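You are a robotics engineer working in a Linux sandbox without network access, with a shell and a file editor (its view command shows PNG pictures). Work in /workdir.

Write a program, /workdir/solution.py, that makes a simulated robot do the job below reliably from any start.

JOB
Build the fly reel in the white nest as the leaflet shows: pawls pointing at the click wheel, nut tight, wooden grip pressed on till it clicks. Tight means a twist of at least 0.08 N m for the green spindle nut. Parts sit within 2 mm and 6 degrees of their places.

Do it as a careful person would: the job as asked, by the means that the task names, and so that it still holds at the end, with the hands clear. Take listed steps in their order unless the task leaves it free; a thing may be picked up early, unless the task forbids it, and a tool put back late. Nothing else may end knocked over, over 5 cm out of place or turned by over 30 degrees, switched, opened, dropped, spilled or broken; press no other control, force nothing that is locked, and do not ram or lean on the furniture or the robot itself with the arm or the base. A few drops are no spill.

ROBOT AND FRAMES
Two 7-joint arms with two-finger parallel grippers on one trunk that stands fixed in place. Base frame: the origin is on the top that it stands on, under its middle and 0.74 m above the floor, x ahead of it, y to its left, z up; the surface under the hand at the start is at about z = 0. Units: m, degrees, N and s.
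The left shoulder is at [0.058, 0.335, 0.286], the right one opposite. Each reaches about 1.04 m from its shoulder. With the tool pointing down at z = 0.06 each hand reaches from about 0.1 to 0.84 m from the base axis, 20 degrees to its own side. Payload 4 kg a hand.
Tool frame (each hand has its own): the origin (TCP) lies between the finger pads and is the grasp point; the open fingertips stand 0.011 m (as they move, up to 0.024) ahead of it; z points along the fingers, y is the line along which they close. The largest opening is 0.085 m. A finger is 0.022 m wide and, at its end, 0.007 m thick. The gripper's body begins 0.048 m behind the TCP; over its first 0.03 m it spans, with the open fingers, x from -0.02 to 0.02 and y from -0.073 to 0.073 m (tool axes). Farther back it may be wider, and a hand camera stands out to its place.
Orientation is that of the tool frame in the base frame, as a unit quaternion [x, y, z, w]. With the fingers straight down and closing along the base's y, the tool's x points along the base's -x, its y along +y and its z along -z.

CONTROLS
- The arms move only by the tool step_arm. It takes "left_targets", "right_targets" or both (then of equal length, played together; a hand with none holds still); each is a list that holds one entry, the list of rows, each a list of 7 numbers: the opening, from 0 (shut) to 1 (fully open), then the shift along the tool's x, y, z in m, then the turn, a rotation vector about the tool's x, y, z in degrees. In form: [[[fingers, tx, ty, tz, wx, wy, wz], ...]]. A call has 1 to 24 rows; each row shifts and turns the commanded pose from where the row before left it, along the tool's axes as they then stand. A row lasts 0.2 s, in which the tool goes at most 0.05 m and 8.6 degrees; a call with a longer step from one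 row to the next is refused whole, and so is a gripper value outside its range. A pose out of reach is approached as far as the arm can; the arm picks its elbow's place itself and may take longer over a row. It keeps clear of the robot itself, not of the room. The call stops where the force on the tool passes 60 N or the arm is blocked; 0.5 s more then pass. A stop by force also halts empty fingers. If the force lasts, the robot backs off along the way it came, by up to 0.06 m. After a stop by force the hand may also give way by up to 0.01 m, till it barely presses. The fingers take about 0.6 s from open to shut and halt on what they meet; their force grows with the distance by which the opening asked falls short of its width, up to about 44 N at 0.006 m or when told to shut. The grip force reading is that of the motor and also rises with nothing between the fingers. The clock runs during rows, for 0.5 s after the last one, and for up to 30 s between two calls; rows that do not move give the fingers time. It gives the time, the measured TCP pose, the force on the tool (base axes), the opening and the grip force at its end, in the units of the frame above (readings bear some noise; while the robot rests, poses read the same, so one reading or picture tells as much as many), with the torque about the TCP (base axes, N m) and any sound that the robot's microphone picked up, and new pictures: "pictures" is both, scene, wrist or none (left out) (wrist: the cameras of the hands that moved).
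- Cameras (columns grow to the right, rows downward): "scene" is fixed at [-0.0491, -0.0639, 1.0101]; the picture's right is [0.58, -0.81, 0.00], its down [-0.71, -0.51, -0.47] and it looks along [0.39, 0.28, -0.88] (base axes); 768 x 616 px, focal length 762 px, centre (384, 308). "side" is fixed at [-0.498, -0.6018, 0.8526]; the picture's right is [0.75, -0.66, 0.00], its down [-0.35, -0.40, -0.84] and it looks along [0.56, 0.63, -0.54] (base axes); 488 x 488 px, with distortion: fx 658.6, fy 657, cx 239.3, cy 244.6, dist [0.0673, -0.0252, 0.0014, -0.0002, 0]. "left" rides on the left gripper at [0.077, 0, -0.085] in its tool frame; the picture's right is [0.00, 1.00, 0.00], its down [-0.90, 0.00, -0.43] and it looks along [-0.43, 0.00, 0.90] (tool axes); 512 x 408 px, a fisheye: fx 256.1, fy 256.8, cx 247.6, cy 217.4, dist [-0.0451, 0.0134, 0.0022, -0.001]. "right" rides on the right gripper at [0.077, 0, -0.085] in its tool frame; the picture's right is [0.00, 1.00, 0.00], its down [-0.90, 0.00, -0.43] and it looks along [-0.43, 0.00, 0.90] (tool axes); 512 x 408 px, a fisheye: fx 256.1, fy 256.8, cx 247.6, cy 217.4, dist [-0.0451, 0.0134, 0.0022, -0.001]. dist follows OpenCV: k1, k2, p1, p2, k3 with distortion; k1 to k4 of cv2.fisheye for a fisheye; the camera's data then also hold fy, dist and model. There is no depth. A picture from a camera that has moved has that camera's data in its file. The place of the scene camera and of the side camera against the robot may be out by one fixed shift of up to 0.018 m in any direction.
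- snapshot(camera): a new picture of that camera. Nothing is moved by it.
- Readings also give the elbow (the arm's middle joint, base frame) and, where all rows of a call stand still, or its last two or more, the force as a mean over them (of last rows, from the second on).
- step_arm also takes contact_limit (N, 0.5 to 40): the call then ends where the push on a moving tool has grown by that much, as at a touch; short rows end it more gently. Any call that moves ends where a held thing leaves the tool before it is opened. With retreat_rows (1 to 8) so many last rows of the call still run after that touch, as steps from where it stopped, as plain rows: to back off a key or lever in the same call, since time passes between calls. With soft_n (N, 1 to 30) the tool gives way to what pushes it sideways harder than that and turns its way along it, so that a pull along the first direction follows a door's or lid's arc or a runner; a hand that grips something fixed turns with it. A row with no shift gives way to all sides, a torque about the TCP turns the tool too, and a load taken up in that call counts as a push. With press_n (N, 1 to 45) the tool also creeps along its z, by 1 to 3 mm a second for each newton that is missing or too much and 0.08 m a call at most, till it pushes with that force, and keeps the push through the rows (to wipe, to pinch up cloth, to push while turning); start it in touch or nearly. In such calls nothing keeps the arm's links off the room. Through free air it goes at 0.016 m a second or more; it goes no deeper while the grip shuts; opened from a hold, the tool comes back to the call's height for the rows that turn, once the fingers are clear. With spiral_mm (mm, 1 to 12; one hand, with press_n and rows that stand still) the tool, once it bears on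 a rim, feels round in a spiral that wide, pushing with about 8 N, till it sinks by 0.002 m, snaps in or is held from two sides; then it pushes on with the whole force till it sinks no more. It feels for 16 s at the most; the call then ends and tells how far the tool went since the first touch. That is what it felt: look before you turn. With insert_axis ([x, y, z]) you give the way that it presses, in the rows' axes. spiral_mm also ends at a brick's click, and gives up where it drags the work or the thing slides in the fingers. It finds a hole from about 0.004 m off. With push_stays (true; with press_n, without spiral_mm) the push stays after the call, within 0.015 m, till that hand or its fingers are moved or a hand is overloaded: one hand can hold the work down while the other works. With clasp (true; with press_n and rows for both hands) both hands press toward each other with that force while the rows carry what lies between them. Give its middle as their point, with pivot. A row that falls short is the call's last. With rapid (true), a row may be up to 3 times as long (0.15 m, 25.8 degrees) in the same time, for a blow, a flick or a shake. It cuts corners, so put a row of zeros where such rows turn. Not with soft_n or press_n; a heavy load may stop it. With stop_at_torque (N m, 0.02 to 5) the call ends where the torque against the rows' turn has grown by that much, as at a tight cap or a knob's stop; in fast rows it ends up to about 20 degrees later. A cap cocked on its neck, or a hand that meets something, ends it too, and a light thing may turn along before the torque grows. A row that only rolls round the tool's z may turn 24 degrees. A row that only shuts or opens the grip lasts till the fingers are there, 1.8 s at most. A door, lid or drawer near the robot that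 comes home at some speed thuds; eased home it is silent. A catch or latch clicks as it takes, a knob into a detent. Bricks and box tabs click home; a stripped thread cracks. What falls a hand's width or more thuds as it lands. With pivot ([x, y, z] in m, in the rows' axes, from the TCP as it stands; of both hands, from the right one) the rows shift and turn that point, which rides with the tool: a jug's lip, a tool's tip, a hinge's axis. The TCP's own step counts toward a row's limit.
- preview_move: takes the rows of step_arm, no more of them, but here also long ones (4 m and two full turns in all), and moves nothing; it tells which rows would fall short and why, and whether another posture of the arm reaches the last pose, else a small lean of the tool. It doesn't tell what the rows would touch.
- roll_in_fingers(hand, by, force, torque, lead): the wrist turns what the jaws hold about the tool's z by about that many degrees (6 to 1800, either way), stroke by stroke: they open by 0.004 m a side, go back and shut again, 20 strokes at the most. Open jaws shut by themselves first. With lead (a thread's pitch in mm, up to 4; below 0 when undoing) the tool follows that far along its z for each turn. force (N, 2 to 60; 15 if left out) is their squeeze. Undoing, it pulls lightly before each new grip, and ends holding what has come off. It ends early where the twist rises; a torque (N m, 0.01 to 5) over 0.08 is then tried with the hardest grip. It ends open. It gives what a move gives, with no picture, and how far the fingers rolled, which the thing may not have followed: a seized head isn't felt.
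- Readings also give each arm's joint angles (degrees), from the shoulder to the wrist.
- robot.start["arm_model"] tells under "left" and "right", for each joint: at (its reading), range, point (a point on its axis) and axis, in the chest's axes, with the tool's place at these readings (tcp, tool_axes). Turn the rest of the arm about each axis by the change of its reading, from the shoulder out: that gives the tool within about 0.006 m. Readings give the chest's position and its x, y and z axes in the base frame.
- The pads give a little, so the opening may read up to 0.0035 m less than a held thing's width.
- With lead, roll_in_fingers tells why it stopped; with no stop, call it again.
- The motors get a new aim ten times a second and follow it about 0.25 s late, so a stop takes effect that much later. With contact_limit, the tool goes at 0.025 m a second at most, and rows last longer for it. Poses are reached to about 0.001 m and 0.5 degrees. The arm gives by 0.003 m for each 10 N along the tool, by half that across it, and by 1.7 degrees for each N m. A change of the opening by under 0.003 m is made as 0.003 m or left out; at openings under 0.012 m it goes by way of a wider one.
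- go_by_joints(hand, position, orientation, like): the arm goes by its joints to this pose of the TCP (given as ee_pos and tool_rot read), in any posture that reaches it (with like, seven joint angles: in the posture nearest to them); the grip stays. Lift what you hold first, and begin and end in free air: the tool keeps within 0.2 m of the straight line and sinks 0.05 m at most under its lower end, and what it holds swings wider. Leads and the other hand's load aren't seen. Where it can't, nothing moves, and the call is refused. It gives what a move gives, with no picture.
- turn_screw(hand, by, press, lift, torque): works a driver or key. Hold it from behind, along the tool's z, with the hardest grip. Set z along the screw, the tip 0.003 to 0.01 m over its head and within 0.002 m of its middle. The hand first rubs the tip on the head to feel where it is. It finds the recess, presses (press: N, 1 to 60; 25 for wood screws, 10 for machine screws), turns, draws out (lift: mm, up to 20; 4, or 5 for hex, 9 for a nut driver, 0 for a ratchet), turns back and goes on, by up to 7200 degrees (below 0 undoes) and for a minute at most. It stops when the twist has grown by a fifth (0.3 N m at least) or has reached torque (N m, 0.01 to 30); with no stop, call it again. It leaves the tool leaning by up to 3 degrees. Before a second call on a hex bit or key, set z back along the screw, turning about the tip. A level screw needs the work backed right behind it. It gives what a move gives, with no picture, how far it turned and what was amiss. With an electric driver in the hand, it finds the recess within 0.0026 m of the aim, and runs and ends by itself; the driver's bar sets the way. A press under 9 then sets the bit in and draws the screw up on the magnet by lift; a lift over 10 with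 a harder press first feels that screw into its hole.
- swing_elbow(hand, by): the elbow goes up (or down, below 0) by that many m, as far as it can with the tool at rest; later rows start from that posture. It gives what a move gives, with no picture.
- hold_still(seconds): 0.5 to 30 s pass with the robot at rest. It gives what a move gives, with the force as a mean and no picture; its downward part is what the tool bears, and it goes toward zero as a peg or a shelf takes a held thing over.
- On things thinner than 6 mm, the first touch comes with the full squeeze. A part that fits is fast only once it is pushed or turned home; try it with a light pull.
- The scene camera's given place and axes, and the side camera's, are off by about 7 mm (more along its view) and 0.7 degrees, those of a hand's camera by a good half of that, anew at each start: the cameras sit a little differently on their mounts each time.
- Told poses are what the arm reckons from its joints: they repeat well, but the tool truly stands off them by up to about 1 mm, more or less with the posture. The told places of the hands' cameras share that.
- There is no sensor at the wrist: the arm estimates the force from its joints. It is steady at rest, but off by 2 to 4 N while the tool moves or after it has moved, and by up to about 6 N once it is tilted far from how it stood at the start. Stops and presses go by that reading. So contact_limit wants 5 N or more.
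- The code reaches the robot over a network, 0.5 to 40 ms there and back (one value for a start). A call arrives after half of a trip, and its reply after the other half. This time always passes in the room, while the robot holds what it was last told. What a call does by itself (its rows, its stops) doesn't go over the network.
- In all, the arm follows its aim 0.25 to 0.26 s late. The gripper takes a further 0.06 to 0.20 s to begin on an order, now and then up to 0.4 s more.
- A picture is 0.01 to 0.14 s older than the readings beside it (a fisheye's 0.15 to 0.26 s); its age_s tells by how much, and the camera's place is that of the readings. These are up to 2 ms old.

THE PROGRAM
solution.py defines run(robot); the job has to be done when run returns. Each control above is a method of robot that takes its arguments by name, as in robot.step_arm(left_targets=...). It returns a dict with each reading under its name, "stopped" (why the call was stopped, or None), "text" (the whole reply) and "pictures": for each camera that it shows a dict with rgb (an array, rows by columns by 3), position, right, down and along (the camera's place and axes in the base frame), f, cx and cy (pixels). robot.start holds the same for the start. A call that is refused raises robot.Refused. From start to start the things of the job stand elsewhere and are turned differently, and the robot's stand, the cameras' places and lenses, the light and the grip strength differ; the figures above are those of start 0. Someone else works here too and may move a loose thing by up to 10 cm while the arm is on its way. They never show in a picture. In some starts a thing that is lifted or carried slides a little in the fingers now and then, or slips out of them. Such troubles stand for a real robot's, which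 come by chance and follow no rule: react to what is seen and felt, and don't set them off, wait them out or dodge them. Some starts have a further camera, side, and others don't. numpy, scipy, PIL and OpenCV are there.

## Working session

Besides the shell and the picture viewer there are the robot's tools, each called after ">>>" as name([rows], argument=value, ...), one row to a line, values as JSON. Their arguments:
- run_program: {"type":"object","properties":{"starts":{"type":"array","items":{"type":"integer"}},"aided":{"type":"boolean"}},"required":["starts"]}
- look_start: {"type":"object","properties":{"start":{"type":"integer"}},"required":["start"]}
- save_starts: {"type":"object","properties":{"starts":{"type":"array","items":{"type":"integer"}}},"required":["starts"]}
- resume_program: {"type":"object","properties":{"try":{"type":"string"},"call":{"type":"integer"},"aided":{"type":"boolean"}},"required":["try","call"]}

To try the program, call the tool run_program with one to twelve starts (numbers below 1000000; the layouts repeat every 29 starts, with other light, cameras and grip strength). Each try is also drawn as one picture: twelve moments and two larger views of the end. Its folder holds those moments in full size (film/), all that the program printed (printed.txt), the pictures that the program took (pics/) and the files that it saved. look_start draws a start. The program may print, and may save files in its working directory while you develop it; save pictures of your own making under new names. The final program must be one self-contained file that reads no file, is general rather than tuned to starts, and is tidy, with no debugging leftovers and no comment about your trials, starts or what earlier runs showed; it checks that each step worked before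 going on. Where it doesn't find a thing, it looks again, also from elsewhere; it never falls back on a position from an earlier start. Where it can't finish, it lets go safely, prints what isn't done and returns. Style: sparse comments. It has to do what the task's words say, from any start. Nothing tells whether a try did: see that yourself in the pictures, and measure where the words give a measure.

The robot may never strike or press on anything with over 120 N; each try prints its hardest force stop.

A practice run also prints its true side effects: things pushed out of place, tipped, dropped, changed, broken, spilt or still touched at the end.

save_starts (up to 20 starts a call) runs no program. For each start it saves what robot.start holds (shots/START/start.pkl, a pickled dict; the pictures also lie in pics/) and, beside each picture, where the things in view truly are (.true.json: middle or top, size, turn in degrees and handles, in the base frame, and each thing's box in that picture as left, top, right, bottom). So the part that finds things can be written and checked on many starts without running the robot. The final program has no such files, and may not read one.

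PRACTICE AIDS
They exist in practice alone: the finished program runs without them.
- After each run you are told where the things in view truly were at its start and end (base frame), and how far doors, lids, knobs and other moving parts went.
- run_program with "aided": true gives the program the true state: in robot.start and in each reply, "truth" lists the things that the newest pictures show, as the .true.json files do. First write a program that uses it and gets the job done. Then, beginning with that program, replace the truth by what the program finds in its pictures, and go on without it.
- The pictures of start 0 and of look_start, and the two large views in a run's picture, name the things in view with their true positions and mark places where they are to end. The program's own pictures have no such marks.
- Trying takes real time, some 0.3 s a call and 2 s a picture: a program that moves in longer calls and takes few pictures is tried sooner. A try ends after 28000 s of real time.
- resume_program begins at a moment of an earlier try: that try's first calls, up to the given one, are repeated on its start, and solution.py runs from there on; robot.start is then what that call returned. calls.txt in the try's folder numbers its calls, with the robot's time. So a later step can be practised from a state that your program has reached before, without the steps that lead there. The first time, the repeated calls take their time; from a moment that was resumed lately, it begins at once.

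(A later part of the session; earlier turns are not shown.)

```bash
cd /workdir; cat src/d_job.py
```

```text
TOUCH = 7
LEANS = (0, -15, 15, -30, 30, -45, 45)


@dataclass
class Hold:
    """The hand's pose in a part's axes, the width between the fingers, and how unhandy that is."""
    pose: Pose
    width: float
    cost: float = 0.0


@dataclass
class Grasp:
    """A part in the fingers, with its pose in the hand's axes."""
    arm: Arm
    part: Part
    held: Pose
    width: float


def plain_hold(kind, side, lean):
    """A leaning hand takes the part near the fingertips' low corner."""
    pose = hand_pose([0, 0, 0], side, lean)
    low = 1.0 if lean >= 0 else -1.0
    z = kind.hold_z if not lean or kind.hold_z > 0.01 else 0.0013
    corner = [kind.hold_x, 0, z] + low * toward(side) * max(0.011 * (1 - abs(lean) / 35), -0.002)
    cost = abs(lean) / 15 + abs(wrap(side - kind.sides[0])) / 200 * (len(kind.sides) < 24)
    return Hold(pose.shifted(corner - pose @ [0.011 * low, 0, tip_reach(kind.width)]), kind.width, cost)


def plain_holds(kind, leans=(0,), sides=None):
    return [plain_hold(kind, side, lean) for lean in leans for side in sides or kind.sides]


def spare_holds(kind):
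    """Holds that are good enough to get a part out of a tight place: leaning, off centre, or over the nest's edge."""
    sides = sorted({(side + turn) % 360 for side in kind.sides for turn in (0, 180)})
    upright = plain_holds(kind, sides=sides)
    if kind is LYING_GRIP:
        upright += [Hold(hand_pose(UP * (0.002 + tip_reach(GRIP_LENGTH)), side), GRIP_LENGTH, 1.0) for side in (90, 270)]
    aside = [Hold(hold.pose @ placed([x, 0, 0]), hold.width, hold.cost + 1.5) for hold in upright for x in (-0.007, 0.007)]
    high = [Hold(raised(hold.pose, 0.0055 - kind.hold_z), hold.width, hold.cost + 4) for hold in upright if kind.hold_z < 0.005]
    return upright + plain_holds(kind, LEANS[1:], sides) + aside + high


def carry_height(kind):
    return TRAVEL_Z + max(0.0, kind.hold_z - 0.005)


class Handler(Cell):
    """Picks parts up, carries them and puts them down."""

    def __init__(self, robot):
        super().__init__(robot)
        self.grasp = None

    def options(self, arm, part, targets, holds, limit):
        """Holds and targets for this arm, the handiest first."""
        points = self.obstacles(part)
        picks = []
        for hold in holds:
            pick = part.pose @ hold.pose
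            tried = sum(np.linalg.norm(pick.p - old.p) < 0.006 and np.trace(pick.R.T @ old.R) > 2.95 for old in part.failed)
            picks.append((hold.cost + 4 * tried + self.awkward(arm, pick, hold.width + 0.012, points), hold))
        found = []
        for cost, hold in sorted((pick for pick in picks if pick[0] < limit), key=lambda pick: pick[0])[:24]:
            twist = arm.twist(part.pose @ hold.pose)
            cost += abs(twist - arm.twist(arm.aim)) / 600
            puts = [cost + self.awkward(arm, put, hold.width + 0.006, points) + abs(arm.twist(put) - twist) / 300
                    for put in (target @ hold.pose for target in targets)]
            handy = [i for i in np.argsort(puts)[:3] if puts[i] < limit]
            found += [(puts[handy[0]] + 1.5 * arm.parked, hold, handy)] if handy else []
        return sorted(found, key=lambda option: option[0])

    def plan(self, part, targets, holds, limit):
        """An arm, a hold and a target's index such that the part can be both taken and put."""
        height = carry_height(part.kind)
        options = {arm: self.options(arm, part, targets, holds, limit) for arm in self.arms}
        for arm in sorted(filter(options.get, self.arms), key=lambda arm: options[arm][0][0]):
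            self.use(arm)
            for cost, hold, handy in options[arm]:
                arm.opening = hold.width + 0.012
                pick = part.pose @ hold.pose
                way = self.route(arm, pick, height)
                for i in handy if arm.can_follow(way) else []:
                    if arm.can_follow(way + self.route(arm, targets[i] @ hold.pose, height, pick)):
                        print('plan', part.kind.name, arm.side, np.round(hand_angles(pick)), np.round(hand_angles(targets[i] @ hold.pose)), hold.pose.p * 1000, round(cost, 1))  # dev
                        return arm, hold, i
        return None

    def lose(self, part, why):
        self.grasp = None
        self.parts.remove(part)
        raise Again(why)

    def take(self, arm, part, hold):
        """Grips the part where it lies and notes its pose in the hand's axes."""
        kind, expected = part.kind, part.pose
        arm.opening = hold.width + 0.012
        for near in (False, True):
            pick = part.pose @ hold.pose
            view = (arm.look(raised(pick, kind.bulk[:, 2].max() - kind.hold_z + 0.008), contact_limit=TOUCH) if near else
                    self.travel(arm, overhead(pick, carry_height(kind)), carry_height(kind)))
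            if not self.find_again(part, view):
                self.lose(part, 'it was not where it had been seen')
            keep(view, 'take', part.kind, part.pose)  # dev
            if not kind.turns:
                part.pose = placed(part.pose.p, expected.yaw)
            if part.kind is not kind or flat(part.pose.p - expected.p) > 0.008 or abs(wrap(part.pose.yaw - expected.yaw)) > 20:
                raise Again('it lay elsewhere')
        pick = part.pose @ hold.pose
        part.failed.append(pick)
        arm.move(Pose(at_height(pick.p, arm.aim.p[2]), pick.R), pick, step=0.004, contact_limit=TOUCH)
        print('  down', (arm.pose.p - pick.p) * 1000, bool(arm.reply['stopped']), arm.force)  # dev
        if arm.pose.p[2] > pick.p[2] + 0.002:
            raise Again('the fingers met something')
        arm.jaws(0.0, look=True)
        view = arm.view()
        pose, score = self.fit_held(part, view, part.pose, 0.003)
        keep(view, 'closed', part.kind, pose)  # dev
        held = view.hand.inv() @ pose
        print('  closed', arm.width, round(score, 2), (hold.pose @ held).p * 1000, round((hold.pose @ held).yaw, 1))  # dev
        if not -0.004 < arm.width - hold.width < 0.002 or score < 0.08:
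            arm.jaws(hold.width + 0.012)
            raise Again('the fingers did not get it')
        part.pose, part.score = pose, score
        part.failed.pop()
        self.grasp = Grasp(arm, part, held, hold.width)

    def fit_held(self, part, view, expected, span):
        """The fingers shade a pawl too much to tell small turns."""
        pose, score = fit(part.kind, [view], expected, span, 10)
        if part.kind is PAWL and abs(wrap(pose.yaw - expected.yaw)) < 8:
            pose = Pose(pose.p, expected.R)
        return pose, score

    def check_width(self):
        if self.grasp.arm.width < self.grasp.width - 0.005:
            self.lose(self.grasp.part, 'it slipped out of the fingers')

    def check_hold(self, view):
        """Looks at how the part sits in the fingers; tells whether it has stayed put."""
        part, held = self.grasp.part, self.grasp.held
        pose, score = self.fit_held(part, view, view.hand @ held, 0.006)
        keep(view, 'hover', part.kind, pose)  # dev
        now = view.hand.inv() @ pose
        slid = held.inv() @ now
        print('  carried', self.grasp.arm.width, round(score, 2), slid.p * 1000, round(slid.yaw, 1))  # dev
        self.check_width()
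        firm = flat(slid.p) < 0.0013 and abs(slid.yaw) < 8 and score > min(0.45 * part.score, 0.2)
        if firm:
            self.grasp.held = now
        return firm

    def carry(self, over):
        """Takes the held part to this pose and gives the picture from there."""
        arm, part = self.grasp.arm, self.grasp.part
        arm.move(raised(arm.aim, 0.012), step=0.006)
        return self.travel(arm, over @ self.grasp.held.inv(), carry_height(part.kind))

    def lower(self, pose, touch=TOUCH):
        """Lowers the held part towards the pose till it touches; gives how far above the pose it stopped."""
        arm = self.grasp.arm
        goal = pose @ self.grasp.held.inv()
        arm.move(Pose(at_height(goal.p, arm.aim.p[2] - 0.002), goal.R), rest=1)
        arm.move(goal, step=0.003, contact_limit=touch)
        print('  lowered', (arm.pose.p - goal.p) * 1000, bool(arm.reply['stopped']), arm.force, arm.heard)  # dev
        self.check_width()
        return arm.pose.p[2] - goal.p[2]

    def let_go(self):
        arm = self.grasp.arm
        arm.ease()
        arm.jaws(self.grasp.width + 0.006)
        self.grasp = None

    def step_back(self, arm, rise=0.04):
        return arm.look(raised(arm.aim, 0.01), raised(arm.aim, rise))

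    def set_down(self, target, kind=None):
        """Stands the held part on the table; kind and target tell how it stands there."""
        arm, part = self.grasp.arm, self.grasp.part
        self.check_hold(self.carry(raised(target, 0.02)))
        self.lower(raised(target, -0.003), 5)
        self.let_go()
        part.kind, part.pose = (kind, placed((target @ LAID).p)) if kind else (part.kind, target)
        view = self.step_back(arm)
        keep(view, 'down', part.kind, part.pose)  # dev
        if not self.find_again(part, view):
            self.lose(part, 'it did not stay where it was put')

    def free_spots(self, part):
        """Poses on clear table in easy reach of the right arm."""
        points = np.vstack([self.obstacles(part), self.around])
        points = points[points[:, 2] < 0.07, :2]
        spots = self.nest @ block(range(-200, 101, 15), range(-270, 271, 15), [0])
        room = cKDTree(points).query(spots[:, :2])[0] - part.kind.extent
        reach = np.linalg.norm((spots - self.arms[0].shoulder)[:, :2], axis=1)
        good = (room > 0.012) & (reach > 0.3) & (reach < 0.68) & (np.abs(self.nest.inv() @ spots).max(1) > 0.07)
        for post in self.posts:
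            good &= np.linalg.norm((spots - post)[:, :2], axis=1) > 0.19
        cost = np.linalg.norm(spots - part.pose.p, axis=1) + np.linalg.norm(spots - self.nest.p, axis=1) - 5 * np.minimum(room, 0.045)
        chosen = []
        for p in spots[good][cost[good].argsort()]:
            if len(chosen) < 4 and all(flat(p - other) > 0.05 for other in chosen):
                chosen.append(p)
        return [placed(p, yaw) for p in chosen for yaw in range(0, 360, 30)]

    def set_aside(self):
        """Puts the held part down on clear table, or else back where it came from."""
        arm, part, hold = self.grasp.arm, self.grasp.part, self.grasp.held.inv()
        points, height = self.obstacles(part), carry_height(part.kind)
        cost = lambda spot_: (self.awkward(arm, spot_ @ hold, self.grasp.width + 0.012, points) + 10 * flat(spot_.p - arm.aim.p)
                              + abs(arm.twist(spot_ @ hold) - arm.twist(arm.aim)) / 300)
        handy = [spot_ for spot_ in sorted(self.free_spots(part), key=cost)[:6] if cost(spot_) < 20]
        self.set_down(next((spot_ for spot_ in handy if arm.can_follow(self.route(arm, spot_ @ hold, height))), part.pose))

    def fetch(self, part, targets):
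        """Brings a part that lies awkwardly to a clear spot."""
        plan = self.plan(part, targets, spare_holds(part.kind), 20)
        if not plan:
            raise Trouble(f'the {part.kind.name} lies out of reach')
        arm, hold, i = plan
        self.take(arm, part, hold)
        self.set_down(targets[i])
        raise Again('it had to be moved first')

    def pick_for(self, part, targets, leans=(0,)):
        """Takes the part in a way that suits one of the targets; gives that target's index."""
        arm, hold, i = self.plan(part, targets, plain_holds(part.kind, leans), 10) or self.fetch(part, self.free_spots(part))
        self.take(arm, part, hold)
        return i

    def poise(self, arm, top, gap):
        """Brings the fingertips, this far apart, just over the height top."""
        arm.move(Pose(at_height(arm.aim.p, top + tip_reach(gap) + 0.003), arm.aim.R))
        arm.jaws(gap)

    def drag_round(self, arm, top, gap, pivot, by):
        """Turns a part about an upright axis by the friction of the fingertips on its top."""
        touch = Pose(top + UP * tip_reach(gap), arm.aim.R)
        arm.jaws(gap)
        arm.move(raised(touch, 0.02), raised(touch, 0.004))
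        arm.move(raised(touch, -0.0025), step=0.002, contact_limit=TOUCH)
        print('  touched', (arm.pose.p - touch.p) * 1000, bool(arm.reply['stopped']), arm.force)  # dev
        n = math.ceil(abs(by) / 5)
        arm.move(*(placed(pivot, by * (k + 1) / n) @ placed(-pivot) @ arm.aim for k in range(n)), rest=2, loaded=True)


ORDER = [FRAME, WHEEL, PAWL, PAWL, SPRING, SPRING, BEARING, SPACER, BEARING, SPOOL, NUT, GRIP]

# Heights over the frame's underside, and for the grip over the spool's.
SPINDLE_TOP = 60.6 * MM
PIN_TOP = 13.5 * MM
STACK = {1: 5.3 * MM, 6: 12.5 * MM, 7: 20.5 * MM, 8: 34.5 * MM, 9: 15 * MM}
HUB_TOP = 36 * MM
SPOOL_TURN = -90
NUT_START, NUT_SEAT = 57.6 * MM, 52.7 * MM
GRIP_SEAT, GRIP_PIN_TOP = 27.5 * MM, 40 * MM


def any_turn(p):
    return [placed(p, yaw) for yaw in range(0, 360, 15)]


class Job(Handler):
    """The leaflet's steps."""

    def locate(self, base, view):
        """Updates the pose of the frame or the spool, unless it is mostly hidden."""
        pose, score = fit(base.kind, [view], base.pose, 0.003, 2 if base.kind is FRAME else 12)
        keep(view, 'base', base.kind, pose)  # dev
        print('  base', (base.pose.inv() @ pose).p[:2] * 1000, round(wrap(pose.yaw - base.pose.yaw), 2), round(score, 2))  # dev
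        if score > 0.17:
            # Against the small parts, the frame's outline fits a little too far from the camera.
            base.pose = pose.shifted(0.0007 * (base.kind is FRAME) * toward(hand_angles(view.hand)[0]))
        return score > 0.17

    def thread(self, part, base, places, tip, drop=-0.002):
        """Lowers a part over the pin whose tip is at this height; gives its place and how far above it it stopped."""
        place = places[self.pick_for(part, [raised(base.pose @ place, max(drop, 0) + MM) for place in places])]
        arm, entry = self.grasp.arm, tip - place.p[2]
        view = self.carry(raised(base.pose @ place, entry + 0.012))
        if not self.check_hold(view):
            raise Again('it slid in the fingers')
        if part.kind is not SPOOL:
            self.locate(base, view)
        arm.heard = ''
        high = self.lower(raised(base.pose @ place, drop)) + drop
        missed = entry - (0.0016 if part.kind is NUT else 0.0025)
        if high > (0.02 if part.kind is SPOOL else missed):
            arm.feel_round()
            high = (arm.pose @ self.grasp.held).p[2] - (base.pose @ place).p[2]
            if high > missed:
                raise Again('it missed its pin')
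            arm.move(raised(arm.aim, drop - high), step=0.003, contact_limit=TOUCH)
            high = (arm.pose @ self.grasp.held).p[2] - (base.pose @ place).p[2]
        return place, high

    def inspect(self, part, base, place, view):
        """Finds the part that was put at this place; gives how far off it is, in m and degrees."""
        part.pose, part.score = fit(part.kind, [view], base.pose @ place, 0.003, 15)
        if part.kind is PAWL:
            part.pose = polish(PAWL, view, part.pose)
        off = (base.pose @ place).inv() @ part.pose
        keep(view, 'placed', part.kind, part.pose)  # dev
        print('  placed', off.p[:2] * 1000, round(off.yaw, 1), round(part.score, 2))  # dev
        return (flat(off.p), off.yaw) if part.score > 0.6 * part.kind.least else (math.inf, 0.0)

    def put_frame(self, part):
        self.pick_for(part, [self.nest @ placed(SEAT)], LEANS[:5])
        arm, seat = self.grasp.arm, self.nest @ placed(SEAT)
        if not self.check_hold(self.carry(raised(seat, 0.025))):
            raise Again('it slid in the fingers')
        if self.lower(raised(seat, -0.003)) > 0.0055:
            raise Again('it met the pegs')
        self.let_go()
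        off, turn = self.inspect(part, Part(FRAME, self.nest), placed(SEAT), self.step_back(arm, 0.05))
        if off > 0.002 or abs(turn) > 4:
            raise Again('it did not settle between the pegs')

    def put_on_spindle(self, part):
        frame, seat = self.built[0], UP * STACK[len(self.built)]
        place, high = self.thread(part, frame, [placed(seat, SPOOL_TURN)] if part.kind is SPOOL else any_turn(seat), SPINDLE_TOP)
        arm = self.grasp.arm
        self.let_go()
        top = (frame.pose @ place).p[2] + (HUB_TOP if part.kind is SPOOL else part.kind.top)
        if high > 0.0015:
            self.poise(arm, top + high, np.clip(part.kind.width - 0.0045, 0.0105, 0.014))
            high = arm.press(top, lambda missing, gain, push: missing < 0.0013 and gain < MM and push > 12)
            arm.jaws(0.02)
        if high > 0.002:
            raise Trouble(f'the {part.kind.name} stays {high / MM:.0f} mm above its seat')
        view = self.step_back(arm, 0.1 - arm.aim.p[2] + 0.02 * (part.kind is SPOOL))
        if part.kind is not SPOOL:
            self.locate(frame, view)
        if self.inspect(part, frame, place, view)[0] > 0.004:
            self.lose(part, 'it is not on the spindle')

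    def put_on_pin(self, part):
        frame = self.built[0]
        first = placed(PAWL_PIN + UP * FLOOR, 90) if part.kind is PAWL else placed(SPRING_POST + UP * FLOOR)
        places = [place for place in (first, placed([0, 0, 0], 180) @ first)
                  if all(flat((frame.pose @ place).p - other.pose.p) > 0.005 for other in self.built)]
        place, _ = self.thread(part, frame, places, PIN_TOP, 0.0045 if part.kind is PAWL else 0.002)
        arm = self.grasp.arm
        self.let_go()
        for tries_left in range(3, -1, -1):
            view = self.step_back(arm, 0.095 - arm.aim.p[2])
            self.locate(frame, view)
            off, turn = self.inspect(part, frame, place, view)
            if off > 0.0028:
                self.lose(part, 'it is not on its pin')
            if abs(turn) < (2.5 if tries_left else 4.5):
                return
            if tries_left:
                pin, along = (frame.pose @ place).p, arm.aim.R[:, 0]
                clear_of_wheel = 0.005 * along * np.sign(along @ (pin - frame.pose.p))
                self.drag_round(arm, pin + clear_of_wheel + UP * part.kind.top, 0.0065, pin, -turn - np.sign(turn))
        raise Again('it does not point the right way')

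    def put_nut(self, part):
        spool = self.built[-1]
        below = STACK[9]
        self.thread(part, spool, any_turn(UP * (NUT_START - below)), SPINDLE_TOP - below, -0.004)
        arm, start, turned = self.grasp.arm, self.grasp.arm.pose.p[2], 0.0
        self.grasp = None
        for _ in range(4):
            arm.follow(self.robot.roll_in_fingers(hand=arm.side, by=1080, force=15, torque=0.15, lead=0.9))
            arm.opening = arm.width
            turned += arm.reply.get('fingers rolled', 0)
            print('  rolled', extras(arm.reply), round((start - arm.pose.p[2]) * 1000, 1))  # dev
            if arm.reply['stopped']:
                break
        tight = 'twist' in str(arm.reply['stopped'])
        arm.jaws(part.kind.width + 0.01)
        view = self.step_back(arm)
        self.locate(spool, view)
        if self.inspect(part, spool, placed(UP * (NUT_SEAT - below)), view)[0] > 0.006:
            self.lose(part, 'it fell off the spindle')
        if not tight or turned < 1200:
            raise Trouble('the nut did not run down tight')

    def stand_grip(self, part):
        spots = self.free_spots(part)
        hold, standing = plain_hold(part.kind, 180, -55), [spot_ @ LAID.inv() for spot_ in spots]
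        plan = self.plan(part, standing, [hold], 12)
        if not plan:
            arm, points = self.arms[0], self.obstacles(part)
            self.fetch(part, [s for s in spots if abs(abs(arm.twist(s @ hold.pose)) - 90) < 35
                              and self.awkward(arm, s @ hold.pose, 0.03, points) < 3])
        arm, _, i = plan
        self.take(arm, part, hold)
        self.set_down(standing[i], GRIP)
        raise Again('it had to be stood up first')

    def put_grip(self, part):
        if part.kind is LYING_GRIP:
            self.stand_grip(part)
        spool = self.built[-2]
        place, high = self.thread(part, spool, any_turn(GRIP_PIN + UP * GRIP_SEAT), GRIP_PIN_TOP)
        arm = self.grasp.arm
        self.let_go()
        top = (spool.pose @ place).p[2] + GRIP_LENGTH
        self.poise(arm, top + high, 0.0)
        arm.press(top, lambda missing, gain, push: 'snap' in arm.heard and gain < MM and push > 8)
        for _ in range(3):
            view = self.step_back(arm, 0.03)
            self.locate(spool, view)
            if self.inspect(part, spool, place, view)[0] > 0.004:
                self.lose(part, 'it is not on its pin')
            if 'snap' not in arm.heard:
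                raise Trouble('the grip did not click')
            turn = wrap(self.built[0].pose.yaw + SPOOL_TURN - spool.pose.yaw)
            print('  spool off', turn)  # dev
            if abs(turn) < 2.5:
                break
            self.drag_round(arm, spool.pose @ (place.p + UP * GRIP_LENGTH), 0.0, spool.pose.p, turn)

    def step(self, needed):
        kind = needed[0]
        if not any(part.kind.name == kind.name for part in self.parts):
            self.survey(needed)
        part = min((part for part in self.parts if part.kind.name == kind.name), key=lambda part: flat(part.pose.p - self.nest.p))
        steps = {FRAME: self.put_frame, PAWL: self.put_on_pin, SPRING: self.put_on_pin, NUT: self.put_nut, GRIP: self.put_grip}
        steps.get(kind, self.put_on_spindle)(part)
        self.parts.remove(part)
        self.built.append(part)

    def build(self):
        self.seek_nest()
        while len(self.built) < len(ORDER):
            needed = ORDER[len(self.built):]
            for _ in range(10):
                try:
                    dump_job(self, needed[0].name)  # dev
                    if self.grasp:
                        self.set_aside()
                    self.step(needed)
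                    break
                except Again as why:
                    print(f'The {needed[0].name} once more: {why}.')
            else:
                raise Trouble(f'the {needed[0].name} could not be fitted')

    def withdraw(self):
        """Frees the hands and takes them away from the work."""
        if self.grasp:
            try:
                self.set_aside()
            except Again as why:
                print(f'While putting the part down: {why}.')
        for arm in self.arms:
            self.park(arm)


def run(robot):
    robot = Counted(robot)  # dev
    job = Job(robot)
    if load_job(job): job.seek_nest = lambda: None  # dev
    try:
        job.build()
        print('The fly reel is built.')
    except Trouble as trouble:
        print(f'Not done: {trouble}. Still to fit:', ', '.join(kind.name for kind in ORDER[len(job.built):]))
    finally:  # dev
        dev_end()  # dev
    job.withdraw()
```

```bash
cd /workdir; cat src/b_parts.py
```

```text
def ring(radius, *heights, at=(0, 0), n=32):
    """Circles round an upright axis; sizes in mm."""
    circle = np.array([toward(360 * k / n) for k in range(n)]) * radius + [*at, 0]
    return np.vstack([circle + UP * z for z in heights]) * MM


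def block(xs, ys, zs):
    return np.array(list(itertools.product(xs, ys, zs))) * MM


def twice(cloud):
    return [cloud, cloud * [-1, -1, 1]]


@dataclass(eq=False)
class Kind:
    """A part: convex pieces, each with the colour mix in which it stands out, and how it is held."""
    name: str
    pieces: list
    radius: float = 0.0
    top: float = 0.0
    tint: tuple = None
    width: float = 0.0
    hold_z: float = 0.0
    hold_x: float = 0.0
    sides: tuple = tuple(range(0, 360, 15))
    turns: bool = False
    bulk: np.ndarray = None
    least: float = 0.3

    def __post_init__(self):
        if self.bulk is None:
            self.bulk = np.vstack([cloud[::3] for cloud, _ in self.pieces])
        self.extent = float(np.linalg.norm(self.bulk[:, :2], axis=1).max())


GREY = np.ones(3) / 120
GREEN = np.array([-0.5, 1, -0.5]) / 30
BRONZE = np.array([1, 0, -1]) / 55
BRASS = np.array([0.5, 0.5, -1]) / 35
RED = np.array([1, -2, 1]) / 55
BLUE = np.array([0.6, -1.6, 1]) / 30
BROWN = np.array([1, -1, 0]) / 25 - GREY / 2
STEEL = np.array([1, -0.4, 0]) / 50

# Part axes: z up through the hole, x towards the foot, tip, blade, pin or wide end.
FLOOR = 4 * MM
PAWL_PIN = np.array([0, -23.2, 0]) * MM
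SPRING_POST = np.array([-22.3, -31.2, 0]) * MM
GRIP_PIN = np.array([38.2, 0, 0]) * MM
GRIP_LENGTH = 25 * MM
PIN_TIPS = [np.vstack([ring(r, z, at=at, n=12), ring(0.7, z + 1.1, at=at, n=12)]) for at, r, z in (
    (PAWL_PIN[:2] / MM, 1.85, 12), (SPRING_POST[:2] / MM, 1.85, 12), ((15.9, -28), 1.2, 10.4), ((15.9, -34.3), 1.2, 10.4))]
PAWL_TOP = np.vstack([ring(6, 8), block([10.3], [0], [8])])
GRIP_HALVES = [ring(6.15, 0, 13), np.vstack([ring(6.15, 13), ring(7.6, 22), ring(6, 24.3), ring(2, 25)])]
LAID = Pose(np.array([-12.5, 0, 6.1]) * MM, rot_y(86))

WEIGHT = ring(5.2, 25.2, 30, at=-GRIP_PIN[:2] / MM)
PIN = ring(2, 31, 39, at=GRIP_PIN[:2] / MM, n=12)

FRAME = Kind('frame', [(ring(50, 0, 10, n=72), GREEN), (ring(48.1, 9.8, n=72), -GREY), (ring(6.5, 4.1), STEEL),
                       (block([51, 62], [-5.5, 5.5], [0, 30]), GREEN)]
             + [(pin, STEEL) for tip in PIN_TIPS for pin in twice(tip)],
             0.05, 0.01, (-0.54, 0.27), width=0.008, hold_z=0.033, turns=True, least=0.25,
             bulk=np.vstack([ring(50, 10, n=60), ring(2, 20, 40, 60, n=4), block([52], [-5, 5], [30]),
                             block([66], range(-35, 36, 7), [20, 38])] + [p[::4] for t in PIN_TIPS for p in twice(t)]))
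WHEEL = Kind('click wheel', [(ring(11.4, 0, 7), BRONZE), (ring(11.4, 7), BRONZE), (ring(4.15, 7), -BRONZE)],
             0.012, 0.007, (0.33, 0.41), width=0.023, hold_z=0.0018)
PAWL = Kind('pawl', [(np.vstack([PAWL_TOP, PAWL_TOP * [1, 1, 0]]), RED), (PAWL_TOP, RED), (ring(2.2, 8), -RED)],
            0.006, 0.008, (0.8, 0.08), width=0.012, hold_z=0.004, sides=(180, 165, 195, 150, 210, 25, -25), turns=True)
SPRING = Kind('spring', [(ring(5.5, 0, 8), BLUE - GREY / 3), (ring(5.5, 8), BLUE), (ring(2.3, 8), -GREY),
                         (block([6, 42], [-0.8, 0.8], [0, 8]), BLUE - GREY / 3)],
              0.0055, 0.008, (-0.21, -0.38), width=0.011, hold_z=0.0045, sides=(0, 15, -15), turns=True,
              bulk=np.vstack([ring(5.5, 8, n=10), block(range(6, 43, 6), [0], [8])]))
BEARING = Kind('bearing', [(ring(7.9, 8), GREY), (ring(4.1, 8), -GREY)],
               0.008, 0.008, (0.04, 0.05), width=0.016, hold_z=0.0018, least=0.5)
SPACER = Kind('spacer', [(ring(7, 0, 14), BRASS), (ring(7, 14), GREY), (ring(4.2, 14), -GREY)],
              0.007, 0.014, (0.12, 0.44), width=0.014, hold_z=0.003, least=0.4)
SPOOL = Kind('spool', [(ring(49, 25.2, n=72), GREY), (ring(4.5, 35.2), -GREY), (WEIGHT, BRASS),
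                       (ring(5, 25.2, 27.4, at=GRIP_PIN[:2] / MM), BRASS)]
             + [(ring(3.5, 25.5, at=26 * toward(a)[:2], n=12), BRONZE - GREY) for a in range(15, 360, 30)],
             0.049, 0.025, width=0.023, hold_z=0.027, turns=True, least=0.4,
             bulk=np.vstack([ring(49, 12, 25, n=48), ring(11, 34, n=8), WEIGHT[::4], PIN[::3]]))
NUT = Kind('nut', [(np.vstack([ring(10.8, 0, 12), ring(5, 14.3)]), GREEN - GREY / 3)],
           0.011, 0.012, (-0.56, 0.29), width=0.0215, hold_z=0.003)
LYING_GRIP = Kind('grip', [(LAID @ half, BROWN) for half in GRIP_HALVES], 0.007, 0.008, (0.33, 0.17),
                  width=0.015, hold_z=0.0012, hold_x=0.0095, sides=(180, 165, 195), turns=True)
GRIP = Kind('grip', [(half, BROWN) for half in GRIP_HALVES], 0.0077, 0.02, (0.33, 0.17), width=0.015, hold_z=0.012)
RUSTY = Kind('rusty bearing', [(ring(11, 0, 11), BROWN), (ring(4, 11), -GREY)], 0.011, 0.011)


class Outline:
    """The edges that a part at this pose would have in a picture."""

    def __init__(self, kind, view, pose):
        points, normals, mixes = [], [], []
        for cloud, mix in kind.pieces:
            corners = view.project(pose @ cloud).astype(np.float32)
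            loop = cv2.convexHull(corners, returnPoints=False)[:, 0]
            loop = np.r_[loop, loop[0]]
            sides = np.diff(corners[loop], axis=0)
            lengths = np.linalg.norm(sides, axis=1) + 1e-9
            ends = np.cumsum(lengths)
            stops = np.linspace(0, ends[-1], int(np.clip(ends[-1] / 1.5, 8, 120)), endpoint=False)
            i = np.searchsorted(ends, stops, side='right')
            rest = ((ends[i] - stops) / lengths[i])[:, None]
            points.append(rest * cloud[loop[i]] + (1 - rest) * cloud[loop[i + 1]])
            normals.append(sides[i, ::-1] * [1, -1] / lengths[i, None])
            mixes.append(np.tile(mix, (len(stops), 1)))
        points = np.vstack(points)
        self.view, self.normals, self.mixes = view, np.vstack(normals), np.vstack(mixes)
        self.uv = view.project(pose @ points)
        self.seen = view.sees(pose @ points, 3)
        moves = [*np.eye(3), np.cross(UP, points) * math.radians(1)]
        self.slopes = np.stack([(view.project(pose @ (points + 1e-4 * d)) - self.uv) / 1e-4 for d in moves])

    def shade(self, uv):
        rgb = cv2.remap(self.view.rgb, uv.astype(np.float32), None, cv2.INTER_LINEAR, borderMode=cv2.BORDER_REPLICATE)
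        return (rgb * self.mixes).sum(-1)

    def support(self, moves, gap=1.0):
        """For each move (x, y, z, turn), how well the picture bears out each edge point."""
        uv = self.uv + np.tensordot(moves, self.slopes, 1)
        return np.tanh(self.shade(uv - gap * self.normals) - self.shade(uv + gap * self.normals)) * self.seen


def fit(kind, views, pose, span=0.003, swing=0.0, lift=0.0):
    """The pose near the given one whose outline fits the pictures best, and its score (1 at most)."""
    def best_move(start, moves, gap):
        outlines = [Outline(kind, view, start) for view in views]
        score = np.hstack([outline.support(moves, gap) for outline in outlines]).mean(1)
        move = moves[score.argmax()]
        return float(score.max()), start @ placed(move[:3], move[3])

    pixel = min(np.linalg.norm(view.pose.p - pose.p) / view.f[0] for view in views)
    step = min(1.5 * pixel, span)
    turn = min(12.0, math.degrees(2 * step / max(np.abs(cloud[:, :2]).max() for cloud, _ in kind.pieces)))
    shifts = plan_grid(0, span, step).reshape(-1, 3)
    moves = np.c_[shifts, np.zeros(len(shifts))]
    count = math.ceil(swing / turn) if kind.turns else 0
    score, pose = max((best_move(pose @ placed([0, 0, 0], k * turn), moves, 1.6) for k in range(-count, count + 1)),
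                      key=lambda found: found[0])
    five = np.linspace(-1, 1, 5)
    moves = np.array(list(itertools.product(five * step, five * step, five * lift if lift else [0],
                                            five * turn if kind.turns else [0])))
    for scale in (1, 0.4, 0.15):
        score, pose = best_move(pose, moves * scale, 1.0)
    return pose, score


def polish(kind, view, pose):
    """Sets a fitted outline on the picture's edges to a fraction of a pixel."""
    steps = np.linspace(-2.5, 2.5, 11)
    for _ in range(3):
        outline = Outline(kind, view, pose)
        shades = outline.shade(outline.uv + steps[:, None, None] * outline.normals)
        edges = np.maximum(shades[:-1] - shades[1:], 1e-6) ** 2
        offsets = (steps[1:] - 0.25) @ edges / edges.sum(0)
        trust = np.sqrt(np.minimum(edges.sum(0) / np.percentile(edges.sum(0), 60), 1))
        slopes = np.c_[(outline.slopes[[0, 1, 3]] * outline.normals).sum(-1).T, np.ones(len(trust))]
        x, y, turn, _ = least_squares(lambda move: trust * (slopes @ move - offsets), np.zeros(4),
                                      loss='soft_l1', f_scale=0.3, x_scale=[MM, MM, 1, 1]).x
        pose = pose @ placed([x, y, 0], turn)
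    return pose


def tints(rgb):
    return -np.diff(np.log(rgb + 8), axis=-1)


def peaks(image, least, apart):
    tops = (image > least) & (image >= cv2.dilate(image, disc(apart)))
    centres = cv2.connectedComponentsWithStats(tops.astype(np.uint8))[3][1:]
    return sorted(np.round(centres[:, ::-1]).astype(int).tolist(), key=lambda at: -image[tuple(at)])


def band(image, inner, outer):
    """The mean of the image over a ring round each pixel."""
    r = np.linalg.norm(plan_grid(0, math.ceil(outer), 1), axis=2)
    kernel = np.float32((r >= inner) & (r <= outer))
    return cv2.filter2D(np.float32(image), -1, kernel / kernel.sum())


def spot(kind, view, centre, half):
    """Places round the centre where the picture has this part's colour and size."""
    grid = plan_grid(at_height(centre, centre[2] + kind.top), half, MM)
    rgb = view.sample(grid)
    tint, r = tints(rgb), kind.radius / MM
    if kind is BEARING:
        grey = np.log(rgb.mean(2) + 8)
        face = band(grey, 5, 7)
        likeness = np.minimum(face - band(grey, 0, 2.5), 5 * (face - band(grey, 9, 11)) + 0.2)
        likeness *= 2 * (band(np.linalg.norm(tint - kind.tint, axis=2), 5, 7) < 0.13)
    elif kind is SPOOL:
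        holes = tint.sum(2) > 0.42
        likeness = 4 * (band(holes, 24, 28) - band(holes, 30, 35) - band(holes, 14, 21))
    else:
        alike = np.linalg.norm(tint - kind.tint, axis=2) < 0.05 + 0.27 * np.linalg.norm(kind.tint)
        likeness = band(alike, 0, r) - band(alike, r + 5, r + 8)
    return [grid[i, j] - UP * kind.top for i, j in peaks(likeness * view.sees(grid), 0.35, max(8, round(r)))[:12]]


def pin_side(view, pose):
    """The spool's pose with x to the grip pin and not to the counterweight."""
    brass = Kind('brass', [(PIN, BRASS), (WEIGHT, BRASS)])
    return max((pose, pose @ placed([0, 0, 0], 180)), key=lambda turned: fit(brass, [view], turned, MM)[1])


@dataclass(eq=False)
class Part:
    kind: Kind
    pose: Pose
    score: float = 0.0
    failed: list = field(default_factory=list)


def identify(kind, view, p):
    """Fits a part of this kind, turned any way, to a spot of the picture."""
    if kind is SPOOL:
        centred = fit(kind, [view], placed(p), 0.004, 15)[0]
        pose = max((centred @ placed([0, 0, 0], a) for a in range(0, 180, 30)),
                   key=lambda turned: Outline(kind, view, turned).support(np.zeros((1, 4))).mean())
        return Part(kind, *fit(kind, [view], pin_side(view, pose), 0.002))
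    if kind is FRAME:
        rivals = [Part(kind, *fit(kind, [view], fit(kind, [view], placed(p), 0.012)[0], 0.002, 180))]
    else:
        rivals = [Part(kind, *fit(kind, [view], placed(p), 0.007, 180))]
    if kind in (FRAME, LYING_GRIP):
        rivals.append(Part(kind, *fit(kind, [view], rivals[0].pose @ placed([0, 0, 0], 180), 0.002, 10)))
    if kind is LYING_GRIP:
        away = at_height(p - view.pose.p, 0) / (view.pose.p[2] - p[2])
        rivals += [Part(rival, *fit(rival, [view], placed(p - lift * away), 0.006))
                   for rival, lift in ((GRIP, 0.005), (RUSTY, 0.0))]
    return max(rivals, key=lambda rival: rival.score)


def overlap(a, b):
    return (flat(a.pose.p - b.pose.p) < a.kind.radius + b.kind.radius - 0.003
            or np.linalg.norm((a.pose @ a.kind.bulk - b.pose.p)[:, :2], axis=1).min() < b.kind.radius - 0.001)
```

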